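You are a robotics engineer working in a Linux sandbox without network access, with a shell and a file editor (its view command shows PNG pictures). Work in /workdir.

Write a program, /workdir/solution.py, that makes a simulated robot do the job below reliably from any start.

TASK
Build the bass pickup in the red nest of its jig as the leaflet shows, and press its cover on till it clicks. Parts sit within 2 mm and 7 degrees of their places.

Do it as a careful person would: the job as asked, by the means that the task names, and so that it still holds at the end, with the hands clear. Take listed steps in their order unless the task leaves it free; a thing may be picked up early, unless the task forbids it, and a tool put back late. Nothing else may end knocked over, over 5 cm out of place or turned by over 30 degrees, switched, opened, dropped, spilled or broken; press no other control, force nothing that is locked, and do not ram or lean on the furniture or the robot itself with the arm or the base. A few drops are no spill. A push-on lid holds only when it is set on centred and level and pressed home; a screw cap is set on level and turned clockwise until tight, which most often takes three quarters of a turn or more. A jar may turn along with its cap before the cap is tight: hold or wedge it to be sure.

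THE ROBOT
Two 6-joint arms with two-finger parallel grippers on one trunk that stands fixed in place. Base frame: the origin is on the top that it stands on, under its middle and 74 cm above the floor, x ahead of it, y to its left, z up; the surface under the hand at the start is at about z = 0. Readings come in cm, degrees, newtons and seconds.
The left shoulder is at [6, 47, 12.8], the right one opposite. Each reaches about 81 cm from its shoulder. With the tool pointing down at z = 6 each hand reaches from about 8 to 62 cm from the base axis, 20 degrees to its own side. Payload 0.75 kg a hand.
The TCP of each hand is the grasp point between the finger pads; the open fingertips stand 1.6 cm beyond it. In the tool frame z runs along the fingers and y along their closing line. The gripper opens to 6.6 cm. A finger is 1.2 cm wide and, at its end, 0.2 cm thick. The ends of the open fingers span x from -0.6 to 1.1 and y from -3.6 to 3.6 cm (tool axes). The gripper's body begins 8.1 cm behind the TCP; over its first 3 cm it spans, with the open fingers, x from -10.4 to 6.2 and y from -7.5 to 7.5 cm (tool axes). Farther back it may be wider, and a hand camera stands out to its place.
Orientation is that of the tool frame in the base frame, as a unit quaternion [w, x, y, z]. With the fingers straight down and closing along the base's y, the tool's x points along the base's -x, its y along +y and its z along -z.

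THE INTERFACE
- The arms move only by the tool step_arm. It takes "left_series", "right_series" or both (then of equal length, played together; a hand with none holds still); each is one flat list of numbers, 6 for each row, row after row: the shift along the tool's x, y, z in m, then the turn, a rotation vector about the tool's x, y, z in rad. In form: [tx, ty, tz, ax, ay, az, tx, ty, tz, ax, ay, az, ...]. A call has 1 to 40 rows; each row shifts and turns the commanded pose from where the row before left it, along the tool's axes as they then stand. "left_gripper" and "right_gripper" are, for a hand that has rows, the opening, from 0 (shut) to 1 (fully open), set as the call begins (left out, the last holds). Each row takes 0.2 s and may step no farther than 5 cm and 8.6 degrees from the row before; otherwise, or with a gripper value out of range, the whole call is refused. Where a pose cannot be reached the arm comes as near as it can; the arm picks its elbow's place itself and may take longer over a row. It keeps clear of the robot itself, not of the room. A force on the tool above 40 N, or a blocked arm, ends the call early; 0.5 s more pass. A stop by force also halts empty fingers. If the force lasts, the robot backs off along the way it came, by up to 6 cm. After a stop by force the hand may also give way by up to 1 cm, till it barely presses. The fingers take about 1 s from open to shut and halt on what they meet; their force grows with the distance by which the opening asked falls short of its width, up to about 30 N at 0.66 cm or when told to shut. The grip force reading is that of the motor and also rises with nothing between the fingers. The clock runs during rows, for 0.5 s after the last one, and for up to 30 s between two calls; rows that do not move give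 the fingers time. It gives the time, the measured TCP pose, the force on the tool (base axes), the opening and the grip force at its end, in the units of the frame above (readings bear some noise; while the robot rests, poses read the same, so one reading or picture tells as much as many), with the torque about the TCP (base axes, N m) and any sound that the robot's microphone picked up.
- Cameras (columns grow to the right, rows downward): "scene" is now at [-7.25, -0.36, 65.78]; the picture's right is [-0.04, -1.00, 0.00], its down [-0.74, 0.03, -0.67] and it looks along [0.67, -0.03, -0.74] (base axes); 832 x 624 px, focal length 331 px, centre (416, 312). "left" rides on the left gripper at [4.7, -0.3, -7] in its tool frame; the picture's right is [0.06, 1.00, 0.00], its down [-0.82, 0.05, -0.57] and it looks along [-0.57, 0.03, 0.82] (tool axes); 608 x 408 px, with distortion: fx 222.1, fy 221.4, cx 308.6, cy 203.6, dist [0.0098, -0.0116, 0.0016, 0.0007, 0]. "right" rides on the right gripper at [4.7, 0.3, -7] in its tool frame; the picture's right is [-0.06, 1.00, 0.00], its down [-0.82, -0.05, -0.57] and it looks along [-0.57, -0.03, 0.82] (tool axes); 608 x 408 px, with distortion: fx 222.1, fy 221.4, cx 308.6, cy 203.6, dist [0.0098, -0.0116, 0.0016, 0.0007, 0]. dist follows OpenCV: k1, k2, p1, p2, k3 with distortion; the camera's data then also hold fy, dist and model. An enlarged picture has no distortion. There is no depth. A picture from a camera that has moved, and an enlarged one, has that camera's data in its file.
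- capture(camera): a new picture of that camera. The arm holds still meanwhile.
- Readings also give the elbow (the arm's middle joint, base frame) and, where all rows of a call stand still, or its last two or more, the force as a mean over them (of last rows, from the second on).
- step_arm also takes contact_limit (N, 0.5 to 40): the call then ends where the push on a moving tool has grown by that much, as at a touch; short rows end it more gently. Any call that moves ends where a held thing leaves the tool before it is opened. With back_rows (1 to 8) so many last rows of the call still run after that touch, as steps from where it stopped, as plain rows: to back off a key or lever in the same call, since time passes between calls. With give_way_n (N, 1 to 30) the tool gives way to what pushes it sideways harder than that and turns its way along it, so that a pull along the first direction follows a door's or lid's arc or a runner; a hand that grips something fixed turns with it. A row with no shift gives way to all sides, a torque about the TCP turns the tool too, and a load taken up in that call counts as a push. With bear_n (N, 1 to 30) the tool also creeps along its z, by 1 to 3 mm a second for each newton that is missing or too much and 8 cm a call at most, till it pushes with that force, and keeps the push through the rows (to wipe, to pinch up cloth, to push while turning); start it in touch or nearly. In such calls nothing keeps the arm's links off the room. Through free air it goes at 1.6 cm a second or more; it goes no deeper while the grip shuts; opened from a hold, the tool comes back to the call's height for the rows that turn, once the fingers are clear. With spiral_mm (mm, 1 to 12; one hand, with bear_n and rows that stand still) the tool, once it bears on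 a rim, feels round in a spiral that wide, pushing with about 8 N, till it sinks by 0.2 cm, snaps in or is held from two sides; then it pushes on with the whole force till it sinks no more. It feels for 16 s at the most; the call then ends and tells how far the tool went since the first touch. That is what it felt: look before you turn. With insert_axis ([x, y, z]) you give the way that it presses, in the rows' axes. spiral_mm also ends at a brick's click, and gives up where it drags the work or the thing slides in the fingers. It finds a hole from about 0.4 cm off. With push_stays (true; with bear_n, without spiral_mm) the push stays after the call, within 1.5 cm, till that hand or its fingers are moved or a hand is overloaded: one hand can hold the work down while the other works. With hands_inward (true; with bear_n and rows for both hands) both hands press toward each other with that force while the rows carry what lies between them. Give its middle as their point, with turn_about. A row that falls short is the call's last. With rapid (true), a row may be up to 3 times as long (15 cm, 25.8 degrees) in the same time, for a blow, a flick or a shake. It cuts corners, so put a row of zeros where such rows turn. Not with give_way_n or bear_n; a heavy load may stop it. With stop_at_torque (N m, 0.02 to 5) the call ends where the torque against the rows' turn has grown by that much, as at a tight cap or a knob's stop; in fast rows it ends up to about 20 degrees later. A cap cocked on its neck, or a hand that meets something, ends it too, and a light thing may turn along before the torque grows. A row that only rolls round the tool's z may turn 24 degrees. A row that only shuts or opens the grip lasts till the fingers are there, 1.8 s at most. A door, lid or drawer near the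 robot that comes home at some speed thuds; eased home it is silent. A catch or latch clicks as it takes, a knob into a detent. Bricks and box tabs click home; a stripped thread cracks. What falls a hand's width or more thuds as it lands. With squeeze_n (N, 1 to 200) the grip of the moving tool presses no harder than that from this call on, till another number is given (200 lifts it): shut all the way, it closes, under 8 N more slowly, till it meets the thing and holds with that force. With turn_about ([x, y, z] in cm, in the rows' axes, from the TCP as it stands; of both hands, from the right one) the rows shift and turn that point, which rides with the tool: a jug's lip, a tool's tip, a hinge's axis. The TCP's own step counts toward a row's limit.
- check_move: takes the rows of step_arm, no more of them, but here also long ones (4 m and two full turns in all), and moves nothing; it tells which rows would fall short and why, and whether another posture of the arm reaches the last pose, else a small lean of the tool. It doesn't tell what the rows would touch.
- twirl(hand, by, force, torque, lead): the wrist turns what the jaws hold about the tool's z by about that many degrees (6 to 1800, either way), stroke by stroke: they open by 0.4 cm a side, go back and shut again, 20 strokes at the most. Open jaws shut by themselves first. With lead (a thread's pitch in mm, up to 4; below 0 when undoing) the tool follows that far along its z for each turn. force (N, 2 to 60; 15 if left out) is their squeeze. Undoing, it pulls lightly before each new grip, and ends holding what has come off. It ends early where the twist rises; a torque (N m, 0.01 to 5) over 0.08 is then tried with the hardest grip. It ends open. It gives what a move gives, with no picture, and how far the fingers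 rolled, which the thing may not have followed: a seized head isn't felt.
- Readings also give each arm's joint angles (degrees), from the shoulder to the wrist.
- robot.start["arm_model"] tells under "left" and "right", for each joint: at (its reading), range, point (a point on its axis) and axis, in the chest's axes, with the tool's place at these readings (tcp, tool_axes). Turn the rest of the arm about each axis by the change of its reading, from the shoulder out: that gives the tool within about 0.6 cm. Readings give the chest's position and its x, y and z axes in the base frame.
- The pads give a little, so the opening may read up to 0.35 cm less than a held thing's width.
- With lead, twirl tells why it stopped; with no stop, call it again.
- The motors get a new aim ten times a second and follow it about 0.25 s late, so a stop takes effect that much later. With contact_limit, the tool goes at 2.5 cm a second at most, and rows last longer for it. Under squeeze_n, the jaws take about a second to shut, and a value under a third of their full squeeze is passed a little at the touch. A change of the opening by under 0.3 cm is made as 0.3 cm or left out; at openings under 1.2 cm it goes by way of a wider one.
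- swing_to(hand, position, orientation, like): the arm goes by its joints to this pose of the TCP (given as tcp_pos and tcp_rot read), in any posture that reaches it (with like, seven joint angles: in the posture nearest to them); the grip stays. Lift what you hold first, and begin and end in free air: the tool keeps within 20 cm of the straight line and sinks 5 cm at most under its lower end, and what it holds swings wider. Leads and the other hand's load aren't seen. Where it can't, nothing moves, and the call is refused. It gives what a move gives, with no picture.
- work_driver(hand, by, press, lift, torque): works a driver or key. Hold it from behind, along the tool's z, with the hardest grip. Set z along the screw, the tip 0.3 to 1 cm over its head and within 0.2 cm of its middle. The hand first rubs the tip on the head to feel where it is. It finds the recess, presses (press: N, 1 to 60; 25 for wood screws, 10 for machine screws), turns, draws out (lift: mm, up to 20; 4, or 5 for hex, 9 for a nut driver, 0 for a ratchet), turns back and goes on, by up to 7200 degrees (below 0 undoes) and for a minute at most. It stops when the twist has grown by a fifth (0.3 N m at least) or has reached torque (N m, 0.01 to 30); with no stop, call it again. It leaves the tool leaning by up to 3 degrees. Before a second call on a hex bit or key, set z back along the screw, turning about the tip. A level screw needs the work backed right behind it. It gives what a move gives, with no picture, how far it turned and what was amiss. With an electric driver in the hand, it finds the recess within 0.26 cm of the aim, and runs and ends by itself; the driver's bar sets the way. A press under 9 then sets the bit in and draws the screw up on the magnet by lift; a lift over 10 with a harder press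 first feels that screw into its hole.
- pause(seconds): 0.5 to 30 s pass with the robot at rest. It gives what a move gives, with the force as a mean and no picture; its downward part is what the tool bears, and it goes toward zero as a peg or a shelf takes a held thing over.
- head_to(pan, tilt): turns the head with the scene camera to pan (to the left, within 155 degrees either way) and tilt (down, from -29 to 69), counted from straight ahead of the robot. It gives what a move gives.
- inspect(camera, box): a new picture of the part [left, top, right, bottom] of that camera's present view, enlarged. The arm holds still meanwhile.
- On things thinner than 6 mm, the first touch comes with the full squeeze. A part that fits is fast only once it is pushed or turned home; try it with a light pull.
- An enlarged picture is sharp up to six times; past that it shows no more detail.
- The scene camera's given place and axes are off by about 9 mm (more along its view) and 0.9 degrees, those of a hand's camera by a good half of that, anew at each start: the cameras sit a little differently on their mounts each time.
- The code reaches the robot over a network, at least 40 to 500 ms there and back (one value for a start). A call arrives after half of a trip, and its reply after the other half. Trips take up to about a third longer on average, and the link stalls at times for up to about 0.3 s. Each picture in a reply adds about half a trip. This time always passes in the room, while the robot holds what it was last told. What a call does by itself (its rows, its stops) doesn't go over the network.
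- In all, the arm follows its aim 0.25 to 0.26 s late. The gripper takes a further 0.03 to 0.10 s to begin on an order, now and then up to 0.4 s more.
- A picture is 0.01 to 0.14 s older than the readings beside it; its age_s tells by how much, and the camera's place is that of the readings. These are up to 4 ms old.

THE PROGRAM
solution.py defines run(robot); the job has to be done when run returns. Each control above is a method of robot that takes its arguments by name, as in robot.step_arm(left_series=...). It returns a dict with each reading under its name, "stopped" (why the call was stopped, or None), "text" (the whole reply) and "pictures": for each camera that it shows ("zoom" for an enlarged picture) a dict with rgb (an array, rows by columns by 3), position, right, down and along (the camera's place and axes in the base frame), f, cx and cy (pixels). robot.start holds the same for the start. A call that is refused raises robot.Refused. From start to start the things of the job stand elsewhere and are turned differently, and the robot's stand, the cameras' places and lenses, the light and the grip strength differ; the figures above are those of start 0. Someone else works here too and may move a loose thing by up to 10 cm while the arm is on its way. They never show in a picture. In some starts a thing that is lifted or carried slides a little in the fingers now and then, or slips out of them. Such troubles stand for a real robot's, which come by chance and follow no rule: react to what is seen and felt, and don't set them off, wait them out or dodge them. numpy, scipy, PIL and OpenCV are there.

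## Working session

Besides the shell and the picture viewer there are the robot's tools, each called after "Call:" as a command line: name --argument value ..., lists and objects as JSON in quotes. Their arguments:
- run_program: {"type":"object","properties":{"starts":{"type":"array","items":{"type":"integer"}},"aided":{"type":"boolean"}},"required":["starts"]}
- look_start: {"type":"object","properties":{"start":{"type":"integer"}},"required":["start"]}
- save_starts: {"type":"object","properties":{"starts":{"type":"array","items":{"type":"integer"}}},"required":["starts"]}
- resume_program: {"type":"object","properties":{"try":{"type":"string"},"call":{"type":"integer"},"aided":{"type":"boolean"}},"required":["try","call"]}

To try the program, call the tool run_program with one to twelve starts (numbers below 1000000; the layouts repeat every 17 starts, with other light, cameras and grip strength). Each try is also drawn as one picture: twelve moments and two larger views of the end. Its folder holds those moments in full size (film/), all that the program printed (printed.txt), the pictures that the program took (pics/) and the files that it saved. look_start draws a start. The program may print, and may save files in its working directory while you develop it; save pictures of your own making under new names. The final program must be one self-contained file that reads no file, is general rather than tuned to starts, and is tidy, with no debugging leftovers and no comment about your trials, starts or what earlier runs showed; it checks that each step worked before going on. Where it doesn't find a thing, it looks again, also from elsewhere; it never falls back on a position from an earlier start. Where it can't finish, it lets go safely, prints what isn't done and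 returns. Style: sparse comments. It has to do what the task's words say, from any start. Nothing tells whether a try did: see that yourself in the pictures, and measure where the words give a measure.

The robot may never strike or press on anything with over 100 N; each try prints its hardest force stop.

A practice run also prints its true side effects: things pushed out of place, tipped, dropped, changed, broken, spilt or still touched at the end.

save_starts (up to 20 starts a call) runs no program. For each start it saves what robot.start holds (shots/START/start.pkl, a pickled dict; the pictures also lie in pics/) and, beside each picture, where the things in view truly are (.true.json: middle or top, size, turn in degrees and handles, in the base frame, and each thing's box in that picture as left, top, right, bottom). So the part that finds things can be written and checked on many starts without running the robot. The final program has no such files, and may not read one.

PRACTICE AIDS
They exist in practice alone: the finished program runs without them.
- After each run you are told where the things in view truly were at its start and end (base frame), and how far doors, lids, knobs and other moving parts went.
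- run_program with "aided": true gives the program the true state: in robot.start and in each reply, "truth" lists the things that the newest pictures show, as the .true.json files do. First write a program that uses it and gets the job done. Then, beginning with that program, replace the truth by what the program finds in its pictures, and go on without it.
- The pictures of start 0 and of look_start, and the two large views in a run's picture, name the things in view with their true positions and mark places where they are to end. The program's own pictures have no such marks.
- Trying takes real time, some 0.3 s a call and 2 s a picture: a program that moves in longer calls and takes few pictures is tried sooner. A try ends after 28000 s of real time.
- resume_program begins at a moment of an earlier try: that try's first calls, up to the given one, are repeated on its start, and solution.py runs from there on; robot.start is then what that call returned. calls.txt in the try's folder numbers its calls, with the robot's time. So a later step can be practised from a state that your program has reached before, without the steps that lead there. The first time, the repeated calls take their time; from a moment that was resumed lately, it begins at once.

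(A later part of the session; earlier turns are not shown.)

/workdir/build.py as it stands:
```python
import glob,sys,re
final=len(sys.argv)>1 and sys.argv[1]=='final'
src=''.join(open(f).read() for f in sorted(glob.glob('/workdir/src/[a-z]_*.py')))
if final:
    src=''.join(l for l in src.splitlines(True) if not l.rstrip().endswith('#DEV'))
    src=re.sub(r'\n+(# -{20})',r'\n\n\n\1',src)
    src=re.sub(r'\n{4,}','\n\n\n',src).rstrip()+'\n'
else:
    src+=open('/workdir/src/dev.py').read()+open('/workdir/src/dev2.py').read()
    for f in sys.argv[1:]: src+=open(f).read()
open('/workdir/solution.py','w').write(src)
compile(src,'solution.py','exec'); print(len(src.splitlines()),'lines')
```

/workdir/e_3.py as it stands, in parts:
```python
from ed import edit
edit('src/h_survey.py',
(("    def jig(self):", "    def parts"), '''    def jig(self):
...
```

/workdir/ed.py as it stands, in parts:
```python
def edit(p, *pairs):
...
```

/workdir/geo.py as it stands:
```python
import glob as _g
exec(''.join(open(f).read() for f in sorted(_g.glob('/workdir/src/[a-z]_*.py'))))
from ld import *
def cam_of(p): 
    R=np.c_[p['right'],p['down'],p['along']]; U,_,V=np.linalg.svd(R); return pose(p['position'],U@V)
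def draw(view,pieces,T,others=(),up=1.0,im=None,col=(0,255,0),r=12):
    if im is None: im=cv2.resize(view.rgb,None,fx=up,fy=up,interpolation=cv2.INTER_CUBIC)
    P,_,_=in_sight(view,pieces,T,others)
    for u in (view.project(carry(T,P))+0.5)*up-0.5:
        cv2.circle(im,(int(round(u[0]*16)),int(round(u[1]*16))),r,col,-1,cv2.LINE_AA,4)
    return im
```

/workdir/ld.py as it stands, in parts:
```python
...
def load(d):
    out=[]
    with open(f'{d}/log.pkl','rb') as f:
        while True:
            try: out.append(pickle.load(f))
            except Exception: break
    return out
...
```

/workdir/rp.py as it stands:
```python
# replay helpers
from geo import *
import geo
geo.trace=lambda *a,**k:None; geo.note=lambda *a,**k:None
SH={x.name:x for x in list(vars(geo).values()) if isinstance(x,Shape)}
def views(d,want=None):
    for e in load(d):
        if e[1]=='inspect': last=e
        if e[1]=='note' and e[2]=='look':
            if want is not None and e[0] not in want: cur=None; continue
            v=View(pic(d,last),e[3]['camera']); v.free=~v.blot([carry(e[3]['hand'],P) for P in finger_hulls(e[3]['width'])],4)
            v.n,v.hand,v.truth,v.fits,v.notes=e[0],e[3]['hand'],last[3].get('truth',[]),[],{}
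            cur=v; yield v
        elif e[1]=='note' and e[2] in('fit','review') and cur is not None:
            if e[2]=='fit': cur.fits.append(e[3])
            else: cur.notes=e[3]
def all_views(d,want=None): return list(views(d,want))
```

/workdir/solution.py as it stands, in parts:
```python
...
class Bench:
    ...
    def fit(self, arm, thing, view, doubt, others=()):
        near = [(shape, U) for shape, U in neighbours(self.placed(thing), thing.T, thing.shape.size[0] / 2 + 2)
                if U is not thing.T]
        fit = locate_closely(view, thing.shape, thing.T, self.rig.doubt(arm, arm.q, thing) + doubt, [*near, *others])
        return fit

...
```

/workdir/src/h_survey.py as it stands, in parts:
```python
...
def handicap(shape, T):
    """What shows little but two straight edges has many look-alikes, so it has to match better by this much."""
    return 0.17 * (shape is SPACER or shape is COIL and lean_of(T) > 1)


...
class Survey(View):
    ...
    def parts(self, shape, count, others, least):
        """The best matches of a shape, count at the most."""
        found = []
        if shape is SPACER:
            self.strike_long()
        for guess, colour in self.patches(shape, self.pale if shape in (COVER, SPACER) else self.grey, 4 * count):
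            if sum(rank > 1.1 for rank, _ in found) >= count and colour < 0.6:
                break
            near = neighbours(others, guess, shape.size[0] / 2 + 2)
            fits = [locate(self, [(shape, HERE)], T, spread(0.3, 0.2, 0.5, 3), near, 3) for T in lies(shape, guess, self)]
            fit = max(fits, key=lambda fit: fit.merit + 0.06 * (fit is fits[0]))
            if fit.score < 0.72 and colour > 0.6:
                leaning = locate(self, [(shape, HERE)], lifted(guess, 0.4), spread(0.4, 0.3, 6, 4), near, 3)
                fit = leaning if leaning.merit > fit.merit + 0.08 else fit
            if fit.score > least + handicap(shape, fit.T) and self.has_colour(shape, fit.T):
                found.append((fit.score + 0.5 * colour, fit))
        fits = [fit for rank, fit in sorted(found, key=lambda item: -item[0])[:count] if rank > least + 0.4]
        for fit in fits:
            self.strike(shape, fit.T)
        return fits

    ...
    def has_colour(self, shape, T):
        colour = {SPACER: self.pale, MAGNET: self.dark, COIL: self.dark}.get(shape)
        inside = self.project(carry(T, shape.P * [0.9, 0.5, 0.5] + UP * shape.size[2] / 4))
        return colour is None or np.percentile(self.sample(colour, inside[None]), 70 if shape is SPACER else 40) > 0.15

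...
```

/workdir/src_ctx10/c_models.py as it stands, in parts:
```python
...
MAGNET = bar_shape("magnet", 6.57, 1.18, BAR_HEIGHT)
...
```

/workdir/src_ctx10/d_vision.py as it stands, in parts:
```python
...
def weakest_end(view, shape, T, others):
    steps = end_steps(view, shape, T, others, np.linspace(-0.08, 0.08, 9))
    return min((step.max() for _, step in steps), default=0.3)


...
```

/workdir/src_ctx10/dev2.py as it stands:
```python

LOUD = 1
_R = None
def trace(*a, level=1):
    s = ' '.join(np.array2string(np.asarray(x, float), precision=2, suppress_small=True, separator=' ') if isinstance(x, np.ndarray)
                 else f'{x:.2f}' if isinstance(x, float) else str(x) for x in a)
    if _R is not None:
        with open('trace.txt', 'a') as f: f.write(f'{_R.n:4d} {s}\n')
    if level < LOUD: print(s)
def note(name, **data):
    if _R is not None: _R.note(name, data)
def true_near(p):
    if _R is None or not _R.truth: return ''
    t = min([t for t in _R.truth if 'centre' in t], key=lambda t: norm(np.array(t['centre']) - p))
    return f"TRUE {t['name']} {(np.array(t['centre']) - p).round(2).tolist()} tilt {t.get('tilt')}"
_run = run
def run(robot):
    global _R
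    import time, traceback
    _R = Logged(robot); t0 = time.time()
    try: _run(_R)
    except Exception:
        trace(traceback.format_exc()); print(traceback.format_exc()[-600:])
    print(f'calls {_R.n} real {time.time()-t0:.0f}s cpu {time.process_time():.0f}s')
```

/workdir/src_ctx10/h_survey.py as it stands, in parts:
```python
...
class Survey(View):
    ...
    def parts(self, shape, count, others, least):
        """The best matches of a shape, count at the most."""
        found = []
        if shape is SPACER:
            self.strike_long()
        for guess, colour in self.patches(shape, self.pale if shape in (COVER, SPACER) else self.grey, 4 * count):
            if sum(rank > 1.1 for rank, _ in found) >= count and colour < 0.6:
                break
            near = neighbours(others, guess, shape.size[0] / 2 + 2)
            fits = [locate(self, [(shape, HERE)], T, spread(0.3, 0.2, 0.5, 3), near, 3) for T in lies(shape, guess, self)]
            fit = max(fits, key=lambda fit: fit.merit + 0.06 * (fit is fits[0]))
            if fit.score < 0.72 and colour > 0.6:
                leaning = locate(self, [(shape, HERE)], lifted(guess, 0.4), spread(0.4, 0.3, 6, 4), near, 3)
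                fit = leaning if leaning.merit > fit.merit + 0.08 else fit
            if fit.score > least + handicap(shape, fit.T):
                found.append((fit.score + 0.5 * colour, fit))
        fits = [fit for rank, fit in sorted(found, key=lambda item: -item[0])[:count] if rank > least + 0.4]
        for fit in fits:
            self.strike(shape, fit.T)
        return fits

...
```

```bash
cd /workdir && cat src/j_bench.py
```

```text
# ---------------------------------------------------------------- keeping track of the table

CARRY_HEIGHT = 6.3
LOOKOUTS = ((22, 14, 180), (22, -14, 180), (39, 22, 180), (39, -22, 180),
            (32, 4, 90), (32, -4, -90), (30, 28, 90), (30, -28, -90))
COIL_FLOOR = GROOVE_FLOOR + BAR_HEIGHT
SNUG = spread(0.045, 0.01, 0.1, 0.5)


class Seat:
    """Where a part belongs on its carrier, from how high above that the way is tight, and how far it may slide in
    by itself. Once the part is there, found is its pose on the jig."""

    def __init__(self, shape, carrier, U, entry, slide=0.0):
        self.shape, self.carrier, self.ideal, self.entry = shape, carrier, U, entry
        self.drops = np.arange(0, slide + 0.01, 0.05)
        self.found = None

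    def place(self):
        return self.ideal if self.carrier is None else self.carrier.found @ self.ideal

    def rests_on(self, other):
        return self is other or self.carrier is not None and self.carrier.rests_on(other)


def leaflet():
    """The seats, step by step."""
    base = Seat(BASE, None, flat(0, 0, NEST_FLOOR), NEST_TOP - NEST_FLOOR)
    bars = [Seat(shape, base, flat(0, y, GROOVE_FLOOR), BASE_TOP - GROOVE_FLOOR)
            for shape, y in ((MAGNET, 0), (SPACER, SIDE_GROOVE), (SPACER, -SIDE_GROOVE))]
    coils = [Seat(COIL, base, flat(0, ROW * y, COIL_FLOOR), PIN_TOP - COIL_FLOOR, 0.5) for y in SIDES]
    depth = COIL_FLOOR + COIL_HEIGHT - BASE_TOP
    poles = [Seat(POLE, coil, flat(x, 0, BASE_TOP - COIL_FLOOR), depth, 1.2) for coil in coils for x in HOLES]
    return [[base], bars[:1], bars[1:], coils, poles, [Seat(COVER, base, flat(0, 0, FLANGE), 2.25)]]


def corners(shape, T):
    return carry(T, shape.size * np.array(list(itertools.product((-0.5, 0.5), (-0.5, 0.5), (0, 1)))))


def at_height(H, z):
    return lifted(H, max(0, z - H[2, 3]))


def facing(arm, T):
    """The turn of a hand over T that leaves its wrist untwisted."""
    x, y, _ = arm.chain.shoulder - T[:3, 3]
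    return np.arctan2(y, x)


def square_to(arm, T, turn):
    """An upright hand at T, turned by this or the opposite angle against it."""
    return flat(*T[:3, 3], facing(arm, T) + wrap(yaw_of(T) + turn - facing(arm, T), np.pi))


class Bench:
    """What the robot knows of the table, and its ways of looking at it."""

    def __init__(self, robot):
        self.robot, self.head = robot, Head()
        self.arms = [Arm(robot, side) for side in ("left", "right")]
        self.steps = leaflet()
        self.jig = self.rig = self.survey = self.given = None
        self.things, self.failures, self.phantoms, self.calibrated = [], [], [], []
        self.pans, self.dropped_at = [0, 15, -15], {}

    def seated(self):
        return [seat for step in self.steps for seat in step if seat.found is not None]

    def vacant(self):
        return [seat for step in self.steps for seat in step if seat.found is None]

    def next_seats(self):
        """The vacant seats of the step that is due."""
        return [seat for seat in self.vacant() if any(seat in step and self.vacant()[0] in step for step in self.steps)]

    def missing(self, shape):
        wanted = [RACK, REST] + [seat.shape for seat in self.vacant()]
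        return wanted.count(shape) - sum(thing.shape is shape for thing in self.things)

    def lost(self):
        return [shape for shape in (BASE, MAGNET, SPACER, COIL, POLE, COVER) if self.missing(shape) > 0]

    def built(self, J, but=None):
        return [(JIG, J)] + [(seat.shape, J @ seat.found) for seat in self.seated() if seat is not but]

    def placed(self, but=None):
        return self.built(self.jig.T) + [(thing.shape, thing.T) for thing in self.things if thing is not but]

    def room(self, but=None):
        return Room(self.placed(but), self.survey, self.arms, self.failures)

    def nearest_arm(self, T):
        return min(self.arms, key=lambda arm: norm(arm.chain.shoulder - T[:3, 3]))

    def park(self, arm):
        side = np.sign(arm.chain.shoulder[1])
        H = flat(28 if side > 0 else 22, 50 * side, 22, np.pi)
        if norm(arm.hand()[:3, 3] - H[:3, 3]) > 6:
            hub = flat(27, 30 * side, 20, np.pi)
            arm.go(at_height(arm.hand(), 12), *([hub] if side * arm.hand()[1, 3] < 25 else []), H, pace=4.5)

    def travel(self, arm, goal, load=NO_LOAD, opening=None):
        """Takes a hand over the things to a pose above them, as low as the way is clear."""
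        for other in self.arms:
            if other is not arm:
                self.park(other)
        room, start, options = self.room(), arm.hand(), []
        for height, via_hub in itertools.product((CARRY_HEIGHT, 9.5, 13), (False, True)):
            goals = [at_height(start, height), at_height(goal, height), goal]
            if via_hub:
                goals[1:1] = [pose((27, 0.35 * arm.chain.shoulder[1], height), H[:3, :3]) for H in (start, goal)]
            cost = 0.1 * height + 0.5 * via_hub
            if cost < min([c for c, _ in options], default=np.inf):
                path = arm.route(goals[:-1])[len(arm.route(goals[:1])) - 1:]
                options.append((cost + max(room.passage(arm.hand(q), arm.width, load) for q in path), goals))
        cost, goals = min(options, key=lambda option: option[0])
        if cost > 15:
            raise Trouble("there is no clear way for the hand")
        trace(" travel", cost, len(goals), goals[0][2, 3], level=2)  #DEV
        arm.go(*goals, pace=2.5 if len(load) else 4.0, opening=opening)

    def measure_fingers(self, arm):
        """Finds where the camera sits on the hand, from the fingers at two openings."""
        T, doubt = HERE, arm.doubt[6:12, 6:12]
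        for opening in (WIDEST / 2, WIDEST):
            arm.grip(opening)
            picture = self.robot.inspect(camera=arm.side, box=[194, 130, 424, 284])["pictures"]["zoom"]
            view, fingers = View(picture, arm.mount), [(finger_shape(arm.width), HERE)]
            fit = max((locate(view, fingers, T, wider * doubt, tries=10) for wider in (1, 4, 9)), key=lambda fit: round(fit.score, 1))
            trace("fingers", arm.side, fit.score, gap(fit.T, HERE) * [1, 1, 1, 57, 57, 57])  #DEV
            if fit.score < 0.7:
                arm.go(arm.hand() @ flat(0, 0, 0, 20 * DEG))
                raise Trouble(f"the {arm.side} hand's camera does not show the fingers")
            T, doubt = fit.T, np.linalg.inv(np.linalg.inv(doubt) + fit.info)
        arm.mount, arm.doubt[6:12, 6:12] = inv(T) @ arm.mount, doubt + spread(0.02, 0.02, 0.1, 0.1)

    def calibrate(self, arm):
        """Looks at the jig from several postures, which tells the errors of the arm's readings."""
        out, seen = (self.jig.T[:3, 3] - arm.chain.shoulder)[:2], 0
        for turn, height, lean in ((0, 13, 0), (55, 10, 0), (0, 8, -20), (-55, 10, 0), (-20, 7, 12), (20, 7, 0)):
            H = flat(*self.jig.T[:2, 3], height, facing(arm, self.jig.T) + turn * DEG) @ pose(R=about_y(-lean * DEG))
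            H[:2, 3] += H[:2, 0] * height * np.tan((14 - lean) * DEG) - unit(out) * max(0, norm(out) - 58)
            arm.go(at_height(arm.hand(), height), H, pace=4.5)
            seen += self.sight(arm, self.jig, least=0.6) is not None
        trace("errors", arm.side, arm.errors[:6] * 57)  #DEV
        self.park(arm)
        if seen < 3:
            raise Trouble(f"the {arm.side} hand's camera does not show the jig")
        self.calibrated.append(arm)

    def overview(self):
        """A sharp picture of the whole table."""
        self.robot.head_to(pan=self.pans[0], tilt=61)
        lens, tiles = self.robot.start["pictures"]["scene"], []
        size = np.array(lens["rgb"].shape[1::-1])
        for middle in itertools.product((-0.52, -0.05, 0.42), (-0.2, 0.2)):
            box = [np.clip(size / 2 + lens["f"] * (middle + side * np.array([0.297, 0.223])), 0, size) for side in SIDES]
            tiles.append(self.robot.inspect(camera="scene", box=np.ravel(box).astype(int).tolist())["pictures"]["zoom"])
        self.given, self.survey = camera_pose(tiles[0]), None
        self.survey = Survey(mosaic(tiles), self.head.camera(self.given))

    def find_jig(self):
        fit = self.survey.jig()
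        if fit is None or fit.score < 0.4:
            self.pans.append(self.pans.pop(0))
            raise Trouble("the jig is not to be seen")
        self.jig = Thing(JIG, flat(*fit.T[:2, 3], 0, yaw_of(fit.T)), spread(5, 0.02, 0.05, 30))
        self.rig.add(self.head, self.given, self.survey, self.jig, fit)

    def misses(self, shape, T):
        """How often a close look has found no such thing there."""
        return sum(other is shape and norm(middle_of(shape, T) - middle) < 1.5 for other, middle in self.phantoms)

    def is_possible(self, shape, T):
        """Whether a thing can lie at T: before the leaflets, and not inside anything."""
        inside = sunk_in(shape, T, neighbours(self.placed(), T, 6)) > 0.45
        return not inside and not self.survey.in_leaflet(middle_of(shape, T))

    def strike_known(self, survey):
        for shape, T in self.placed():
            survey.strike(shape, T)
        survey.strike_big(self.survey.in_leaflet)

    def find_parts(self):
        """Adds to the things those that are missing and that the survey shows clearly."""
        survey, sightings = self.survey, []
        survey.camera = self.head.camera(self.given)
        survey.find_leaflets()
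        self.strike_known(survey)
        for shape in (RACK, BASE, COVER, COIL, REST, MAGNET, SPACER, POLE):
            if (count := self.missing(shape)) > 0:
                others = self.placed()
                fits = survey.matches(shape, count + sum(other is shape for other, _ in self.phantoms) // 2, others, 0.5)
                fits = [fit for fit in fits if self.misses(shape, fit.T) < 2 and not survey.in_leaflet(fit.T[:3, 3], 2)]
                for fit in fits[:count]:
                    self.things.append(resting(shape, fit.T, others, 0.35))
                    sightings.append((self.things[-1], fit))
                trace("found", shape.name, len(fits), "of", count, *[np.r_[fit.T[:3, 3], fit.score].round(1) for fit in fits])  #DEV
        for thing, fit in sightings:
            self.rig.add(self.head, self.given, survey, thing, fit)
        survey.camera = self.head.camera(self.given)

    def confirm(self, shape, T):
        """Takes close looks from two sides at what may be a lost part, and adds it to the things if it is one."""
        arm, room, (x, y, z) = self.nearest_arm(T), self.room(), middle_of(shape, T)
        poses = [arm.within_reach(flat(x, y, z + height, facing(arm, T) + turn * DEG))
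                 for height in (6, 9) for turn in (0, 45, -45, 90, -90)]
        costs = [room.passage(H, WIDEST) + min(arm.strain(H, 0), 3) + 0.1 * H[2, 3] for H in poses]
        poses = [poses[k] for k in np.argsort(costs) if costs[k] < 7]
        trace("SUSPECT", shape.name, T[:3, 3], lean_of(T), min(costs), true_near(middle_of(shape, T)))  #DEV
        with contextlib.suppress(Trouble):
            if poses:
                self.travel(arm, poses[0], opening=WIDEST)
                self.find(arm, resting(shape, T, self.placed(), 0.35, near=0.6), 0.53)
                self.survey.strike(shape, self.things[-1].T)
                for H in [H for H in poses if H[:2, 0] @ poses[0][:2, 0] < 0.5][:1]:
                    self.travel(arm, H)
                    self.sight(arm, self.things[-1], least=0.55)
                return
        self.phantoms.append((shape, middle_of(shape, T)))

    def search(self, survey, reach):
        """Follows up whatever in a wide view may be a lost part, within some reach of where it left the hand."""
        for shape in self.lost():
            def allowed(spot):
                near = shape not in self.dropped_at or norm((spot - self.dropped_at[shape][:3, 3])[:2]) < reach
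                return near and not self.survey.in_leaflet(spot)

            for fit in survey.suspects(shape, self.placed(), allowed):
                if allowed(middle_of(shape, fit.T)) and self.is_possible(shape, fit.T) and not self.misses(shape, fit.T):
                    self.confirm(shape, fit.T)
                if self.missing(shape) == 0:
                    break

    def look_round(self, x, y, height, yaw):
        """A wide view of a hand's camera, from high over a spot."""
        arm = self.nearest_arm(flat(x, y))
        self.travel(arm, flat(x, y, height, yaw), opening=WIDEST)
        size = np.array(arm.lens["rgb"].shape[1::-1])
        boxes = [np.r_[size * low, size * np.add(low, 0.42)] for low in itertools.product((0.1, 0.48), (0, 0.38))]
        tiles = [self.robot.inspect(camera=arm.side, box=box.astype(int).tolist())["pictures"]["zoom"] for box in boxes]
        note("tiles", side=arm.side, camera=arm.camera(arm.q), hulls=arm.finger_hulls(), placed=[(s.name, U) for s, U in self.placed()], lost=[s.name for s in self.lost()])  #DEV
        survey = Survey(mosaic(tiles), arm.camera(arm.q), arm.finger_hulls())
        self.strike_known(survey)
        return survey

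    def lookouts(self):
        """Poses to search from, each with a reach: over where a part left the hand, over the jig, and all over the table."""
        spots = [self.dropped_at[shape] for shape in self.lost() if shape in self.dropped_at]
        near = [((*T[:2, 3], 14, facing(self.nearest_arm(T), T) + turn * DEG), 14)
                for T in (*spots, self.jig.T) for turn in (45, -45)]
        far = [((x, y, 20, yaw * DEG), np.inf) for x, y, yaw in LOOKOUTS]
        return near + far if self.seated() or spots else far + near

    def take_stock(self, sure):
        """Takes the hands out of the way and finds anew all things but those that are sure."""
        for arm in self.arms:
            self.park(arm)
        if self.rig is None:
            for arm in self.arms:
                self.measure_fingers(arm)
            self.rig = Rig([self.head, *self.arms])
        self.overview()
        if self.jig is None:
            self.find_jig()
        for arm in self.arms:
            if arm not in self.calibrated:
                self.calibrate(arm)
        known, self.things = self.things, sure
        self.find_parts()
        for old in known:
            middle = middle_of(old.shape, old.T)
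            same = [new for new in self.things if new.shape is old.shape and norm(middle_of(new.shape, new.T) - middle) < 1]
            if same:
                same[0].relayed = old.relayed
            elif self.missing(old.shape) > 0:
                self.things.append(old)
        self.search(self.survey, 14)
        for lookout, reach in self.lookouts():
            if self.lost():
                with contextlib.suppress(Trouble):
                    self.search(self.look_round(*lookout), reach)
        if self.lost():
            self.phantoms = []

    def fit(self, arm, thing, view, doubt, others=()):
        near = [(shape, U) for shape, U in neighbours(self.placed(thing), thing.T, thing.shape.size[0] / 2 + 2)
                if U is not thing.T]
        fit = locate_closely(view, thing.shape, thing.T, self.rig.doubt(arm, arm.q, thing) + doubt, [*near, *others])
        trace(" sight", thing.shape.name, fit.score, fit.count, fit.surprise, gap(fit.T, thing.T) * [10, 10, 10, 57, 57, 57])  #DEV
        note("fit", shape=thing.shape.name, T=fit.T, prior=thing.T, doubt=self.rig.doubt(arm, arm.q, thing) + doubt, camera=view.camera, others=[(s.name, U) for s, U in near + list(others)], score=fit.score)  #DEV
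        return fit

    def accept(self, arm, thing, view, fit):
        T = self.rig.add(arm, arm.q, view, thing, fit)
        view.camera = arm.camera(arm.q)
        return T

    def sight(self, arm, thing, view=None, others=(), least=0.45):
        """Measures a thing with a hand's camera, and gives its pose as it is from the arm's present posture."""
        if view is None:
            off = np.sqrt(np.linalg.eigvalsh(self.rig.doubt(arm, arm.q, thing)[:3, :3])[-1])
            away = norm(thing.T[:3, 3] - arm.camera(arm.q)[:3, 3])
            view = arm.look(corners(thing.shape, thing.T), 15 + 2.5 * off / away * arm.lens["f"])
        fit = self.fit(arm, thing, view, 0, others)
        return self.accept(arm, thing, view, fit) if fit.score > least else None

    def find(self, arm, part, least=0.47):
        """Measures a part from above. If it lies otherwise than was thought, notes it anew and gives no pose."""
        shape, view = part.shape, arm.look(corners(part.shape, part.T), 35)
        self.things = [thing for thing in self.things if thing is not part]

        def worth(fit):
            endless = max(0, {SPACER: 0.58, MAGNET: 0.42}.get(shape, 0) - weakest_end(view, shape, fit.T, []))
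            sunk, afloat = sunk_in(shape, fit.T, self.placed(), 94), -sunk_in(shape, fit.T, self.placed(), 100)
            return fit.score - handicap(shape, fit.T) - endless - 0.3 * max(0, sunk - 0.25, afloat - 0.45)

        def alike(T):
            return lies(shape, flat(*foot_of(shape, T), yaw_of(T)), view)

        fit = self.fit(arm, part, view, 0)
        rivals = [self.fit(arm, part, view, spread(0.5, 0.45, 4, 5))]
        if worth(fit) < 0.68 - handicap(shape, HERE):
            rivals += [self.fit(arm, Thing(shape, T, spread(0.5, 0.06, 1, 12)), view, 0) for T in alike(part.T)]
            T = max(rivals, key=worth).T
            if props := neighbours(self.placed(), T, shape.size[0] / 2):
                rivals += [self.fit(arm, Thing(shape, U, spread(0.4, 0.2, 6, 5)), view, 0)
                           for seed in [T, *alike(T)[:2]] for U in leanings(shape, seed, props, view)]
        best = max([fit] + [rival for rival in rivals if rival.count > 50 and self.is_possible(shape, rival.T)], key=worth)
        if worth(best) < least:
            self.phantoms.append((shape, middle_of(shape, part.T)))
            raise Trouble(f"the {shape.name} is not where it was")
        as_thought = worth(fit) > worth(best) - 0.1
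        self.things.append(part if as_thought else resting(shape, best.T, self.placed(), 0.2))
        T = self.accept(arm, self.things[-1], view, fit if as_thought else best)
        return T if as_thought else None

    def side_view(self, arm, height=CARRY_HEIGHT):
        """A slanting picture of the work from its long side."""
        H = square_to(arm, self.jig.T, np.pi / 2) @ pose((6, 0, height))
        self.travel(arm, H, opening=WIDEST)
        return arm.look(corners(JIG, self.jig.T), 0)

    def measure(self, view, J, seat, doubt, others=()):
        """Fits a part that is in or near its seat, given the jig's pose."""
        prior = J @ (seat.place() if seat.found is None else seat.found)
        fit = locate_closely(view, seat.shape, prior, doubt, [*self.built(J, seat), *others])
        trace("  measure", seat.shape.name, fit.score, fit.count, fit.surprise, gap(inv(J) @ fit.T, seat.place()) * [10, 10, 10, 57, 57, 57])  #DEV
        note("fit", shape=seat.shape.name, T=fit.T, prior=prior, doubt=doubt, camera=view.camera, others=[(s.name, U) for s, U in [*self.built(J, seat), *others]], score=fit.score)  #DEV
        return fit

    def check(self, view, J, seat):
        """Notes a seat as filled if its part shows in it, all the way down. Gives the best fit of the part there."""
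        snug, free = (self.measure(view, J, seat, doubt) for doubt in (SNUG, spread(0.15, 0.15 + seat.entry / 3, 3, 2)))
        through = shine_through(view, seat.shape, snug.T, self.built(J))
        rise = (corners(seat.shape, inv(J) @ free.T) - corners(seat.shape, seat.place()))[:, 2].max()
        least = max(0.65 if seat.shape.ends else 0.55, 0.42 + through / 2)
        if snug.score > least and (rise < 0.15 or snug.score > free.score - 0.03):
            self.record(seat, inv(J) @ snug.T)
        trace("CHECK", seat.shape.name, seat.found is not None, snug.score, through, free.score, rise, true_near(middle_of(seat.shape, J @ seat.place())))  #DEV
        return free

    def review(self):
        """After a setback at the jig, sees which of the seats that are due are filled. Gives parts that lie astray there."""
        arm, astray = self.nearest_arm(self.jig.T), []
        self.park(arm)
        view = self.side_view(arm, 9)
        J = self.follow(arm, view)
        for seat in self.next_seats():
            fit, built = self.check(view, J, seat), self.built(J)
            if seat.shape is COVER:
                seat.found = None
            shown = fit.score - shine_through(view, seat.shape, fit.T, built) / 2
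            if seat.found is None and shown > 0.55 and sunk_in(seat.shape, fit.T, built) < 0.15 and not astray:
                astray.append(Thing(seat.shape, fit.T, spread(0.1, 0.15, 2, 2)))
        return astray

    def record(self, seat, U):
        """Notes a seated part's pose on the jig; what it carries shifts along with it."""
        U = flat(*U[:2, 3], seat.place()[2, 3], yaw_of(U))
        if seat.found is not None:
            change = U @ inv(seat.found)
            for other in self.seated():
                if other.rests_on(seat):
                    other.found = change @ other.found
        seat.found = U

    def follow(self, arm, view, seat=None, extra=()):
        """Measures the jig, and the parts that carry a seat, which have some play. Gives the jig's pose."""
        J = self.sight(arm, self.jig, view, extra, 0.4)
        J = self.jig.T if J is None else J
        for other in self.seated():
            if seat is not None and seat.carrier is not None and seat.carrier.rests_on(other):
                fit = self.measure(view, J, other, SNUG, extra)
                if fit.score > 0.45 and fit.count > 40:
                    self.record(other, inv(J) @ fit.T)
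        return J


def resting(shape, T, others, slack, near=5.0):
    """A thing seen near T, which most likely lies flat on the table or on a fixture."""
    k = np.abs(T[2, :3]).argmax()
    middle, foot = middle_of(shape, T), foot_of(shape, T)[2]
    floors = [0] + [other.solids[0][1] for other, U in neighbours(others, T, 0.3) if other in (JIG, RACK)]
    floor = min(floors, key=lambda z: abs(z - foot))
    if abs(T[2, k]) < np.cos(2.5 * DEG) or abs(floor - foot) > slack:
        return Thing(shape, T, spread(near, 0.3, 4, 10 * near))
    R = rot(np.cross(T[:3, k] * np.sign(T[2, k]), UP)) @ T[:3, :3]
    T = pose(np.r_[middle[:2], floor + shape.size[k] / 2] - R[:, 2] * shape.size[2] / 2, R)
    return Thing(shape, T, spread(near, 0.04, 0.7, 1 if shape is POLE and k == 2 else 10 * near))
```

```bash
cd /workdir && cat src/k_job.py
```

```text
# ---------------------------------------------------------------- the job

EASY, DETOUR = 4.0, 2.5
MOST_ROUNDS, MOST_SETBACKS = 80, 8
SLIDE, BUMP = np.array([[0.1, 0.03, 0.3, 0.6, 7.0, 0.6], [0.02, 0, 0.07, 0.1, 1.0, 0.1]]) * [1, 1, 1, DEG, DEG, DEG]
PRESSES = ((18, 0), (24, 0), (29, 0), (27, 2.5), (27, -2.5), (33, 0))


class Job(Bench):
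    """Picks the parts up and puts them in their seats."""

    def __init__(self, robot):
        super().__init__(robot)
        self.carried, self.at_jig = None, False
        self.mishaps = (Trouble, robot.Refused, np.linalg.LinAlgError)

    def loose(self):
        return [thing for thing in self.things if thing.shape not in (RACK, REST)]

    def free_ends(self, shape, room):
        """Poses on free spots of the table from which the jig is easy to reach, with their costs."""
        rim = np.vstack([circle(r).samples(0.8)[0] for r in (0.3, shape.size[0] / 4, shape.size[0] / 2 + 0.5)])
        shoulder, spots = self.nearest_arm(self.jig.T).chain.shoulder, []
        for x, y in itertools.product(np.arange(15, 44, 1.5), np.arange(-27, 31, 1.5)):
            P = np.c_[rim + [x, y], np.full(len(rim), 0.1)]
            if (free := room.distance(P)) > 0.4 and not self.survey.crowded(P).any():
                spots.append((3 * np.exp(-free / 1.2) + max(0, norm(shoulder[:2] - [x, y]) - 51) / 2, x, y))
        chosen = []
        for cost, x, y in sorted(spots):
            if all(np.hypot(x - a, y - b) > 5 for _, a, b in chosen):
                chosen.append((cost, x, y))
        ends = [(cost, flat(x, y, 0, yaw)) for cost, x, y in chosen[:12] for yaw in np.arange(12) * np.pi / 6]
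        if shape in (POLE, SPACER):
            return ends + [(cost + 11, T @ inv(flank_of(shape))) for cost, T in ends]
        return ends + [(cost + 1, on_edge(shape, T)) for cost, T in ends if shape in (MAGNET, COIL)]

    def seat_move(self, parts, seat):
        ends = [(0, T) for T in likenesses(seat.shape, self.jig.T @ seat.place())]
        return best_move(self.arms, {part: self.room(part) for part in parts}, ends, seat)

    def relay(self, parts, bound=30.0):
        """The cheapest move of one of some parts to a free spot."""
        best = None
        for part in parts:
            room = self.room(part)
            move = best_move(self.arms, {part: room}, self.free_ends(part.shape, room), None, best.cost if best else bound)
            best = move or best
        return best

    def next_move(self):
        """The move that fills the next seat, or one that clears the way for it."""
        seat = self.vacant()[0]
        parts = [part for part in self.loose() if part.shape is seat.shape]
        if not parts:
            raise Trouble(f"no {seat.shape.name} is to be seen")
        on_jig = [part for part in self.loose() if JIG.solids[0][0].distance(carry(inv(self.jig.T), part.T[:3, 3])[:2]) < 0]
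        in_way = [part for part in on_jig if part not in parts]
        if in_way:
            move = self.relay(in_way) or self.relay([part for part in self.loose() if touching(part, in_way)])
        else:
            parts = on_jig or parts
            move = self.seat_move(parts, seat)
            if move is None or move.cost > EASY:
                near = [part for part in self.loose() if touching(part, parts) and not (move and part.relayed)]
                move = self.relay(near, move.cost - DETOUR if move else 30) or move
        if move is None:
            self.things = [thing for thing in self.things if thing not in (in_way or parts)]
            self.phantoms += [(part.shape, middle_of(part.shape, part.T)) for part in in_way or parts]
            raise Trouble(f"there is no way to get the {seat.shape.name} to its place")
        return move

    def take(self, move):
        """Picks a part up. Tells False if a closer look calls for a new plan."""
        arm, part, G = move.arm, move.part, move.turn @ move.G
        self.failures.append(part.T @ G)
        self.travel(arm, at_height(part.T @ G, part.T[2, 3] + 5.5), opening=move.opening)
        if (T := self.find(arm, part)) is None:
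            self.failures.pop()
            return False
        near = [(part.shape, T)] + neighbours(self.placed(part), T @ G, 1.5)
        top = max(corners(shape, U)[:, 2].max() for shape, U in near)
        rise = top + 0.5 - carry(T @ G, finger_points(move.opening))[:, 2].min()
        way = way_out(T @ G)
        arm.go(lifted(T @ G, rise, way))
        if (T := self.sight(arm, part)) is None:
            raise Trouble(f"the {part.shape.name} is not where it was")
        arm.trim(lifted(T @ G, rise, way), limits(0.09, 0.3, 1.0, 1.0), tries=5)
        arm.sink(T @ G, stride=0.7, way=way)
        arm.trim(T @ G, limits(0.11, 0.07, 1.6, 1.2), tries=10)
        trace(" at grasp", gap(arm.hand(), T @ G) * [10, 10, 10, 57, 57, 57])  #DEV
        if abs(gap(arm.hand(), T @ G)[2]) > 0.17:
            raise Trouble(f"the fingers do not get down beside the {part.shape.name}")
        self.carried = move
        self.things.remove(part)
        # Closing centres and squares the part; along the fingers it stays as it lay.
        move.held = move.taken = nudge(move.held, gap(inv(arm.hand()) @ T @ move.turn, move.held) * [1, 0, 1, 0, 1, 0])
        before = arm.hand()
        arm.grip(0, SQUEEZES.get(part.shape, 15))
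        move.play = np.hypot(move.play, gap(inv(before) @ arm.hand(), HERE) * [0.7, 0, 0.7, 0, 0.7, 0])
        trace(" gripped", arm.width, arm.reply[arm.side + "_grasp_force"], gap(arm.hand(), T @ G) * [10, 10, 10, 57, 57, 57])  #DEV
        if not move.width - 0.35 < arm.width < move.width + (0.6 if part.shape is BASE else 0.25):
            self.phantoms.append((part.shape, middle_of(part.shape, T)))
            self.let_go(move)
            raise Trouble(f"the {part.shape.name} is not in the fingers")
        arm.go(lifted(arm.hand(), 1.0))
        self.failures.pop()
        return True

    def in_hand(self, move, view):
        """Measures how the part sits in the fingers, where it may have slid. Tells whether it shows."""
        H = move.arm.hand()
        about_pads = lever((H @ move.taken)[:3, 3] - carry(H, 0.4 * UP)) @ both(H)
        doubts = [about_pads @ np.diag(play ** 2) @ about_pads.T for play in (move.play, np.hypot(move.play, SLIDE))]
        doubts[1] = doubts[1] + spread(0, 0.35, 0, 0)
        firm, slid = (locate_closely(view, move.shape, H @ move.taken, doubt) for doubt in doubts)
        rise = (carry(slid.T @ move.G, 0.4 * UP) - carry(firm.T @ move.G, 0.4 * UP))[2]
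        margin = 0.35 if move.shape in (POLE, SPACER) else 0.12
        has_slid = slid.score > firm.score + margin and slid.count > 0.8 * firm.count and rise < 0.15
        fit, hold = (slid if has_slid else firm), np.linalg.inv(doubts[int(has_slid)])
        # One picture tells little of how far away the part is.
        depth = np.r_[middle_of(move.shape, fit.T) - view.camera[:3, 3], 0, 0, 0] * 0.025 / move.shape.size[1]
        pitch = np.r_[0, 0, 0, H[:3, 1]] * 1.5 * DEG
        info, pull = fit.softened(np.outer(depth, depth) + np.outer(pitch, pitch))
        T = nudge(fit.T, np.linalg.solve(info + hold, pull + hold @ gap(H @ move.taken, fit.T)))
        trace("  in hand", firm.score, firm.count, gap(inv(H) @ T, move.taken) * [10, 10, 10, 57, 57, 57], "|", slid.score, slid.count, (gap(inv(H) @ slid.T, move.taken) * [10, 10, 10, 57, 57, 57])[[0, 2, 4]], "SLID" * int(has_slid), true_near(middle_of(move.shape, T)))  #DEV
        note("fit", shape=move.shape.name, T=fit.T, prior=H @ move.taken, doubt=doubts[0], camera=view.camera, others=[], score=fit.score)  #DEV
        if fit.score < 0.4 or not move.arm.holds():
            return False
        move.held = inv(H) @ T
        if has_slid:
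            move.taken, move.play = move.held, np.hypot(move.play, 2 * BUMP)
        return True

    def let_go(self, move):
        move.arm.grip(loose_by(max(move.width, move.arm.width)))
        self.carried = None
        H = move.arm.hand()
        move.arm.go(lifted(H, 0.6, way_out(H)), lifted(H, 3.5, way_out(H)), pace=1.0)

    def landing(self, move):
        """The hand's pose that sets a part on its spot; as level as the room allows, if the part has slid."""
        room, planned, floor = self.room(), move.end @ move.G, corners(move.shape, move.end)[:, 2].min()
        for share in (1, 0.7, 0.4, 0):
            H = nudge(planned, share * gap(move.end @ inv(move.held), planned))
            H = lifted(H, floor - corners(move.shape, H @ move.held)[:, 2].min())
            if room.cost(lifted(H, 0.3), loose_by(move.width))[0] + move.arm.strain(H, 0) < 12:
                break
        return H

    def set_down(self, move):
        arm, shape = move.arm, move.shape
        self.travel(arm, lifted(self.landing(move), 3), corners(shape, move.held))
        self.in_hand(move, arm.look(corners(shape, arm.hand() @ move.held)))
        H = self.landing(move)
        arm.go(lifted(H, 0.9))
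        left = arm.sink(lifted(H, -0.4))
        trace(" set down", left - 0.4)  #DEV
        if left > 1.0 and len(self.failures) < 12:
            self.failures += [move.end @ move.G] * 4
            raise Trouble("something lies on the free spot")
        T = arm.hand() @ move.held
        self.let_go(move)
        T = T if lean_of(move.end) > 1 else flat(*T[:2, 3], 0, yaw_of(T))
        self.things.append(resting(shape, T, [], 1.0, near=0.3))
        self.things[-1].relayed = True

    def unload(self):
        """Sets down on the table what a hand still holds."""
        if (move := self.carried) is not None:
            move.arm.go(lifted(move.arm.hand(), 1.0))
            if move.arm.holds():
                room = self.room()
                _, end, _ = cheapest(move.arm, self.free_ends(move.shape, room), move.G, 40,
                                     lambda H: room.cost(H, loose_by(move.width)), np.inf)
                move.end = move.part.T @ move.turn if end is None else end
                self.set_down(move)
            else:
                self.carried, self.dropped_at[move.shape] = None, move.arm.hand()

    def line_up(self, move, turn):
        """Looks at a held part over its seat. Gives the pose to which it has to go, and how far it has to slide."""
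        arm, seat = move.arm, move.seat
        nest = corners(BASE, self.jig.T @ flat(0, 0, NEST_FLOOR))
        view = arm.look(np.vstack([nest, corners(seat.shape, arm.hand() @ move.held)]))
        if not self.in_hand(move, view):
            raise Trouble(f"the {seat.shape.name} does not sit in the fingers")
        T = self.follow(arm, view, seat, [(seat.shape, arm.hand() @ move.held)]) @ seat.place() @ turn
        cost, drop = self.room().cost(lifted(T, 0.08) @ inv(move.held), loose_by(move.width), seat.drops)
        if cost + arm.strain(T @ inv(move.held), 0) == np.inf:
            raise Trouble(f"the {seat.shape.name} has slid too far in the fingers")
        return T, drop and min(drop + 0.08, seat.drops[-1])

    def insert(self, move):
        """Lowers a part lightly into its seat, and tries again where it meets the rim."""
        arm, seat, shape = move.arm, move.seat, move.shape
        turn = yaw_of(inv(self.jig.T @ seat.place()) @ move.end)
        turn = flat(0, 0, 0, turn if shape is POLE else np.pi * round(turn / np.pi))
        tolerance = limits(0.06, 0.15, 1.2, 10) if shape is POLE else limits(0.045, 0.15, 0.6, 0.3)
        self.travel(arm, lifted(self.jig.T @ seat.place() @ turn, seat.entry + 1.2) @ inv(move.held), corners(shape, move.held))
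        T, _ = self.line_up(move, turn)
        self.failures.append(move.end @ move.G)
        for attempt in range(10):
            arm.go(lifted(T, seat.entry + 0.28) @ inv(move.held))
            T, drop = self.line_up(move, turn)
            arm.trim(lifted(T, seat.entry + 0.2), tolerance, move.held, 5)
            left = arm.sink(lifted(T, drop), move.held)
            trace(" sunk", shape.name, left, drop, gap(arm.hand() @ move.held, T) * [10, 10, 10, 57, 57, 57])  #DEV
            if left + drop < seat.entry - max(0.2 - 0.015 * attempt, 0.14) and left < (0.65 if shape is COVER else 0.2):
                self.failures.pop()
                return self.let_go(move)
            move.play = np.hypot(move.play, BUMP)
        raise Trouble(f"the {shape.name} does not go in")

    def press(self, T, shape, force, along=0.0):
        """Presses with the shut fingers on a part at T."""
        top = T @ pose((along, 0, shape.size[2]))
        arm = self.nearest_arm(top)
        H = square_to(arm, top, 0)
        self.travel(arm, lifted(H, 2.5), opening=0)
        arm.go(lifted(H, 1.2))
        arm.trim(lifted(H, 1.2), limits(0.1, 0.3, 2, 3))
        left = arm.sink(lifted(H, -0.2)) - 0.2
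        trace(" touch at", left)  #DEV
        if left < 0.5:
            arm.push(force)
        arm.go(lifted(arm.hand(), 0.8), lifted(H, 2.5))
        if not -0.15 < left < 0.5:
            raise Trouble(f"the {shape.name} is not at the height where it should be pressed")

    def press_cover(self, seat):
        for force, along in PRESSES:
            if not any(arm.heard_click for arm in self.arms):
                self.press(self.jig.T @ seat.place(), COVER, force, along)
        if not any(arm.heard_click for arm in self.arms):
            raise Trouble("the cover does not click")
        self.record(seat, seat.place())

    def see_home(self, arm, seat):
        """Looks from the side at a part that was let go of, and gives it a light push if it has stuck on its way."""
        for pushed in (False, True):
            view = self.side_view(arm)
            fit = self.check(view, self.follow(arm, view, seat, [(seat.shape, self.jig.T @ seat.place())]), seat)
            if seat.found is not None:
                return
            off = gap(fit.T, self.jig.T @ seat.place())
            if pushed or fit.score < 0.6 or not 0.1 < off[2] < seat.entry - 0.2 or norm(off[:2]) > 0.12:
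                raise Trouble(f"the {seat.shape.name} is not in its place")
            self.press(fit.T, seat.shape, 8)

    def make(self, move):
        if move.seat is None:
            return self.set_down(move)
        self.at_jig = True
        for arm in self.arms:
            arm.heard_click = False
        self.insert(move)
        if move.shape is COVER:
            self.press_cover(move.seat)
        else:
            self.see_home(move.arm, move.seat)
        self.at_jig = False

    def recover(self):
        """Sets down what a hand still holds, and finds out afresh where everything is."""
        self.unload()
        astray = self.review() if self.at_jig else []
        self.at_jig = False
        self.take_stock(astray)

    def build(self):
        """Works move by move till the job is done, or till setbacks follow each other for too long."""
        setbacks, stale, trouble = 0, True, None
        for _ in range(MOST_ROUNDS):
            if not self.vacant() or setbacks >= MOST_SETBACKS:
                break
            before = len(self.vacant())
            try:
                if stale:
                    self.recover()
                    stale = False
                move = self.next_move()
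                trace("MOVE" if move.seat else "RELAY", move.shape.name, move.arm.side, move.cost, move.part.T[:3, 3].round(1), move.end[:2, 3].round(1), "G", (gap(move.G, HERE) * [1, 1, 1, 57, 57, 57])[[0, 2, 4, 5]].round(1), move.opening)  #DEV
                if self.take(move):
                    self.make(move)
                else:
                    setbacks += 0.5
            except self.mishaps as error:
                trace("TROUBLE", error, level=0)  #DEV
                setbacks, stale, trouble = setbacks + 1, True, error
            if len(self.vacant()) < before:
                setbacks = 0
        return trouble

    def withdraw(self):
        for action in (self.unload, *(functools.partial(self.park, arm) for arm in self.arms)):
            try:
                action()
            except self.mishaps as trouble:
                print("While withdrawing:", trouble)


def touching(part, others):
    """Whether a part is one of some others, or within a finger's room of one."""
    P = carry(part.T, part.shape.P[::4])
    return any(other.shape.distance(carry(inv(other.T), P)).min() < 1.5 for other in others)


def run(robot):
    job = Job(robot)
    trouble = job.build()
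    job.withdraw()
    if job.vacant():
        print("Not done:", ", ".join(seat.shape.name for seat in job.vacant()), "- at last,", trouble)
    else:
        print("The pickup is built, and its cover has clicked home.")
```

```bash
cd /workdir && python3 - <<'E'
from ed import edit
edit('src/h_survey.py',("if fit.score > least + handicap(shape, fit.T) and self.has_colour(shape, fit.T):","if fit.score > least + handicap(shape, fit.T):"))
E
python3 build.py final && python3 names.py; grep -n "DEV\|trace(\|note(" solution.py | head; wc -l solution.py; cp solution.py solution_final_ctx11a.py; cp -r src src_ctx11; ls -t *.py | head -12
```

```text
2241 lines
undefined []
unused []
unknown attrs []
2241 solution.py
solution_final_ctx11a.py
solution.py
sv4.py
dr11.py
pl.py
dr10.py
tn.py
mk.py
sw.py
se.py
fg2.py
hd.py
```

```bash
cd /workdir && cat dr11.py; cat dr10.py; cat build.py
```

```text
import sys,types
from rp import *
def run_find(v):
    f=v.fits[0]; s=SH[f['shape']]; oth=[(SH[n],U) for n,U in f['others']]; v.camera=f['camera']
    b=object.__new__(Bench); b.things=[]; b.phantoms=[]
    b.placed=lambda but=None:oth
    b.survey=types.SimpleNamespace(in_leaflet=lambda P:False)
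    part=Thing(s,f['prior'],f['doubt'])
    b.rig=types.SimpleNamespace(doubt=lambda a,q,t:t.doubt+(0 if t is part else spread(.12,.12,.3,.3)))
    arm=types.SimpleNamespace(look=lambda *a:v,q=None); got=[]
    b.accept=lambda a,t,v,fit:(got.append(fit),fit.T)[1]
    try: b.find(arm,part)
    except Trouble: return s,None,oth
    return s,got[0],oth
for a in sys.argv[1:]:
    r,ns=a.split(':')
    for v in all_views('runs/030_start'+r,set(map(int,ns.split(',')))):
        if not v.fits: continue
        s,fit,oth=run_find(v); m=middle_of(s,(fit or types.SimpleNamespace(T=v.fits[0]['prior'])).T)
        t=min([x for x in v.truth if s.name in x['name']],key=lambda x:norm(x['centre']-m),default={})
        print(r,v.n,s.name,fit and (round(fit.score,2),m,round(np.degrees(lean_of(fit.T)))),'TRUE',t.get('centre'),t.get('tilt'),flush=True)
from pl import *
r=sys.argv[1]; job=job_of(r); J=job.jig.T
for seat in job.vacant()[:3]:
    seat.found=seat.place(); job.things.remove(next(t for t in job.things if t.shape is seat.shape))
sp=next(t for t in job.things if t.shape is SPACER); job.things.remove(sp); keep=list(job.things)
for name,(x,y,z,yaw,pitch) in dict(nest=(7.5,.3,1.1,0,16),plate=(7.6,1,1.01,10,0),edge=(-8.5,-1.5,.6,20,-10),side=(1,6,.7,80,12),along=(0,3.8,1.01,0,0),top=(0,1,2.8,70,0),open=(0,-9,.25,30,0)).items():
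    T=J@flat(x,y,z,yaw*DEG)@pose(R=about_y(pitch*DEG)@ON_FLANK)@pose((0,0,-.45))
    job.things=[t for t in keep if t.shape in(RACK,REST) or not touching(t,[Thing(SPACER,T,None)])]+[Thing(SPACER,T,None)]; out=[]
    for k in range(4):
        t0=time.time()
        try: mv=job.next_move()
        except Trouble as e: out.append('!!'); break
        out.append(tell(mv)+f' {time.time()-t0:.0f}s')
        if mv.seat: break
        job.things.remove(mv.part); job.things.append(Thing(mv.shape,mv.end if lean_of(mv.end)>1 else flat(*mv.end[:2,3],0,yaw_of(mv.end)),None,True))
    print(name,' | '.join(out),flush=True)
import glob,sys,re
final=len(sys.argv)>1 and sys.argv[1]=='final'
src=''.join(open(f).read() for f in sorted(glob.glob('/workdir/src/[a-z]_*.py')))
if final:
    src=''.join(l for l in src.splitlines(True) if not l.rstrip().endswith('#DEV'))
    src=re.sub(r'\n+(# -{20})',r'\n\n\n\1',src)
    src=re.sub(r'\n{4,}','\n\n\n',src).rstrip()+'\n'
else:
    src+=open('/workdir/src/dev.py').read()+open('/workdir/src/dev2.py').read()
    for f in sys.argv[1:]: src+=open(f).read()
open('/workdir/solution.py','w').write(src)
compile(src,'solution.py','exec'); print(len(src.splitlines()),'lines')
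```

```bash
cd /workdir && cat rp.py | head -60; grep -n "def weakest_end" -A14 src/d_vision.py
```

```text
# replay helpers
from geo import *
import geo
geo.trace=lambda *a,**k:None; geo.note=lambda *a,**k:None
SH={x.name:x for x in list(vars(geo).values()) if isinstance(x,Shape)}
def views(d,want=None):
    for e in load(d):
        if e[1]=='inspect': last=e
        if e[1]=='note' and e[2]=='look':
            if want is not None and e[0] not in want: cur=None; continue
            v=View(pic(d,last),e[3]['camera']); v.free=~v.blot([carry(e[3]['hand'],P) for P in finger_hulls(e[3]['width'])],4)
            v.n,v.hand,v.truth,v.fits,v.notes=e[0],e[3]['hand'],last[3].get('truth',[]),[],{}
            cur=v; yield v
        elif e[1]=='note' and e[2] in('fit','review') and cur is not None:
            if e[2]=='fit': cur.fits.append(e[3])
            else: cur.notes=e[3]
def all_views(d,want=None): return list(views(d,want))
244:def weakest_end(view, shape, T, others):
245-    steps = end_steps(view, shape, T, others, np.linspace(-0.08, 0.08, 9))
246-    return min((step.max() for _, step in steps), default=0.3)
247-
248-
249-def locate_closely(view, shape, prior, doubt, others=()):
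250-    """Locates one thing. A bar may match by its long edges alone, so its ends get a search of their own."""
251-    fit, shifts = locate(view, [(shape, HERE)], prior, doubt, others), np.linspace(-1.3, 1.3, 131)
252-    if not (ends := list(end_steps(view, shape, fit.T, others, shifts))):
253-        return fit
254-    way = np.r_[fit.T[:3, 0], 0, 0, 0]
255-    far = 0.01 * (shifts - gap(prior, fit.T) @ way) ** 2 / (way @ doubt @ way + 0.01)
256-    total = np.add.outer(ends[0][1] - far, ends[-1][1] - far) - 2 * np.subtract.outer(shifts, shifts) ** 2
257-    P, i = shape.P.copy(), visible(view, shape, fit.T, others)
258-    for (end, _), best in zip(ends, np.unravel_index(total.argmax(), total.shape)):
```

```bash
cd /workdir && cat > we.py <<'E'
import sys,os
from rp import *
ALL=[r for r in sorted(os.listdir('runs')) if r[:3] in ('031','029','028','027','026','025') and os.path.exists(f'runs/{r}/log.pkl')]
for r in ALL[int(sys.argv[1])::2]:
    d='runs/'+r; L=load(d)
    ns=[e[0] for e in L if e[1]=='note' and e[2]=='fit' and e[3]['shape']=='magnet']
    if not ns: continue
    out=[]
    for v in all_views(d,set(sorted(set(ns))[:1])):
        f=v.fits[0]; v.camera=f['camera']
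        out.append(f"{v.n} sc {f['score']:.2f} end {weakest_end(v,MAGNET,f['T'],[]):.2f}")
    print(r,*out,flush=True)
E
(python3 we.py 0 & python3 we.py 1; wait) 2>&1 | sort
```

```text
026_start120 90 sc 0.89 end 0.66
026_start13 97 sc 0.76 end 0.65
026_start157 91 sc 0.04 end 0.09
026_start201 84 sc 0.87 end 0.70
026_start209 81 sc 0.81 end 0.70
026_start21 102 sc 0.79 end 0.64
026_start212 73 sc 0.92 end 0.66
026_start214 78 sc 0.80 end 0.71
027_start212 73 sc 0.93 end 0.66
027_start221 79 sc 0.76 end 0.71
027_start222 81 sc 0.85 end 0.68
027_start224 81 sc 0.91 end 0.64
027_start227 86 sc 0.90 end 0.62
027_start228 143 sc 0.76 end 0.66
027_start233 80 sc 0.87 end 0.74
027_start237 101 sc 0.72 end 0.62
028_start302 72 sc 0.79 end 0.64
028_start303 102 sc 0.91 end 0.71
028_start304 102 sc 0.74 end 0.20
028_start305 96 sc 0.79 end 0.70
028_start306 95 sc 0.80 end 0.77
028_start308 105 sc 0.82 end 0.67
028_start309 77 sc 0.86 end 0.62
028_start310 94 sc 0.02 end 0.07
028_start311 77 sc 0.81 end 0.74
028_start312 73 sc 0.92 end 0.62
029_start301 78 sc 0.87 end 0.73
029_start302 72 sc 0.76 end 0.64
029_start305 94 sc 0.79 end 0.70
029_start307 88 sc 0.87 end 0.68
029_start308 95 sc 0.83 end 0.66
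029_start309 73 sc 0.77 end 0.63
029_start310 93 sc 0.87 end 0.64
029_start311 78 sc 0.79 end 0.74
031_start320 91 sc 0.92 end 0.68
031_start321 127 sc 0.84 end 0.71
031_start322 135 sc 0.69 end 0.58
031_start323 79 sc 0.80 end 0.69
031_start324 122 sc 0.85 end 0.68
031_start325 135 sc 0.80 end 0.64
031_start326 118 sc 0.88 end 0.65
031_start328 73 sc 0.87 end 0.75
```

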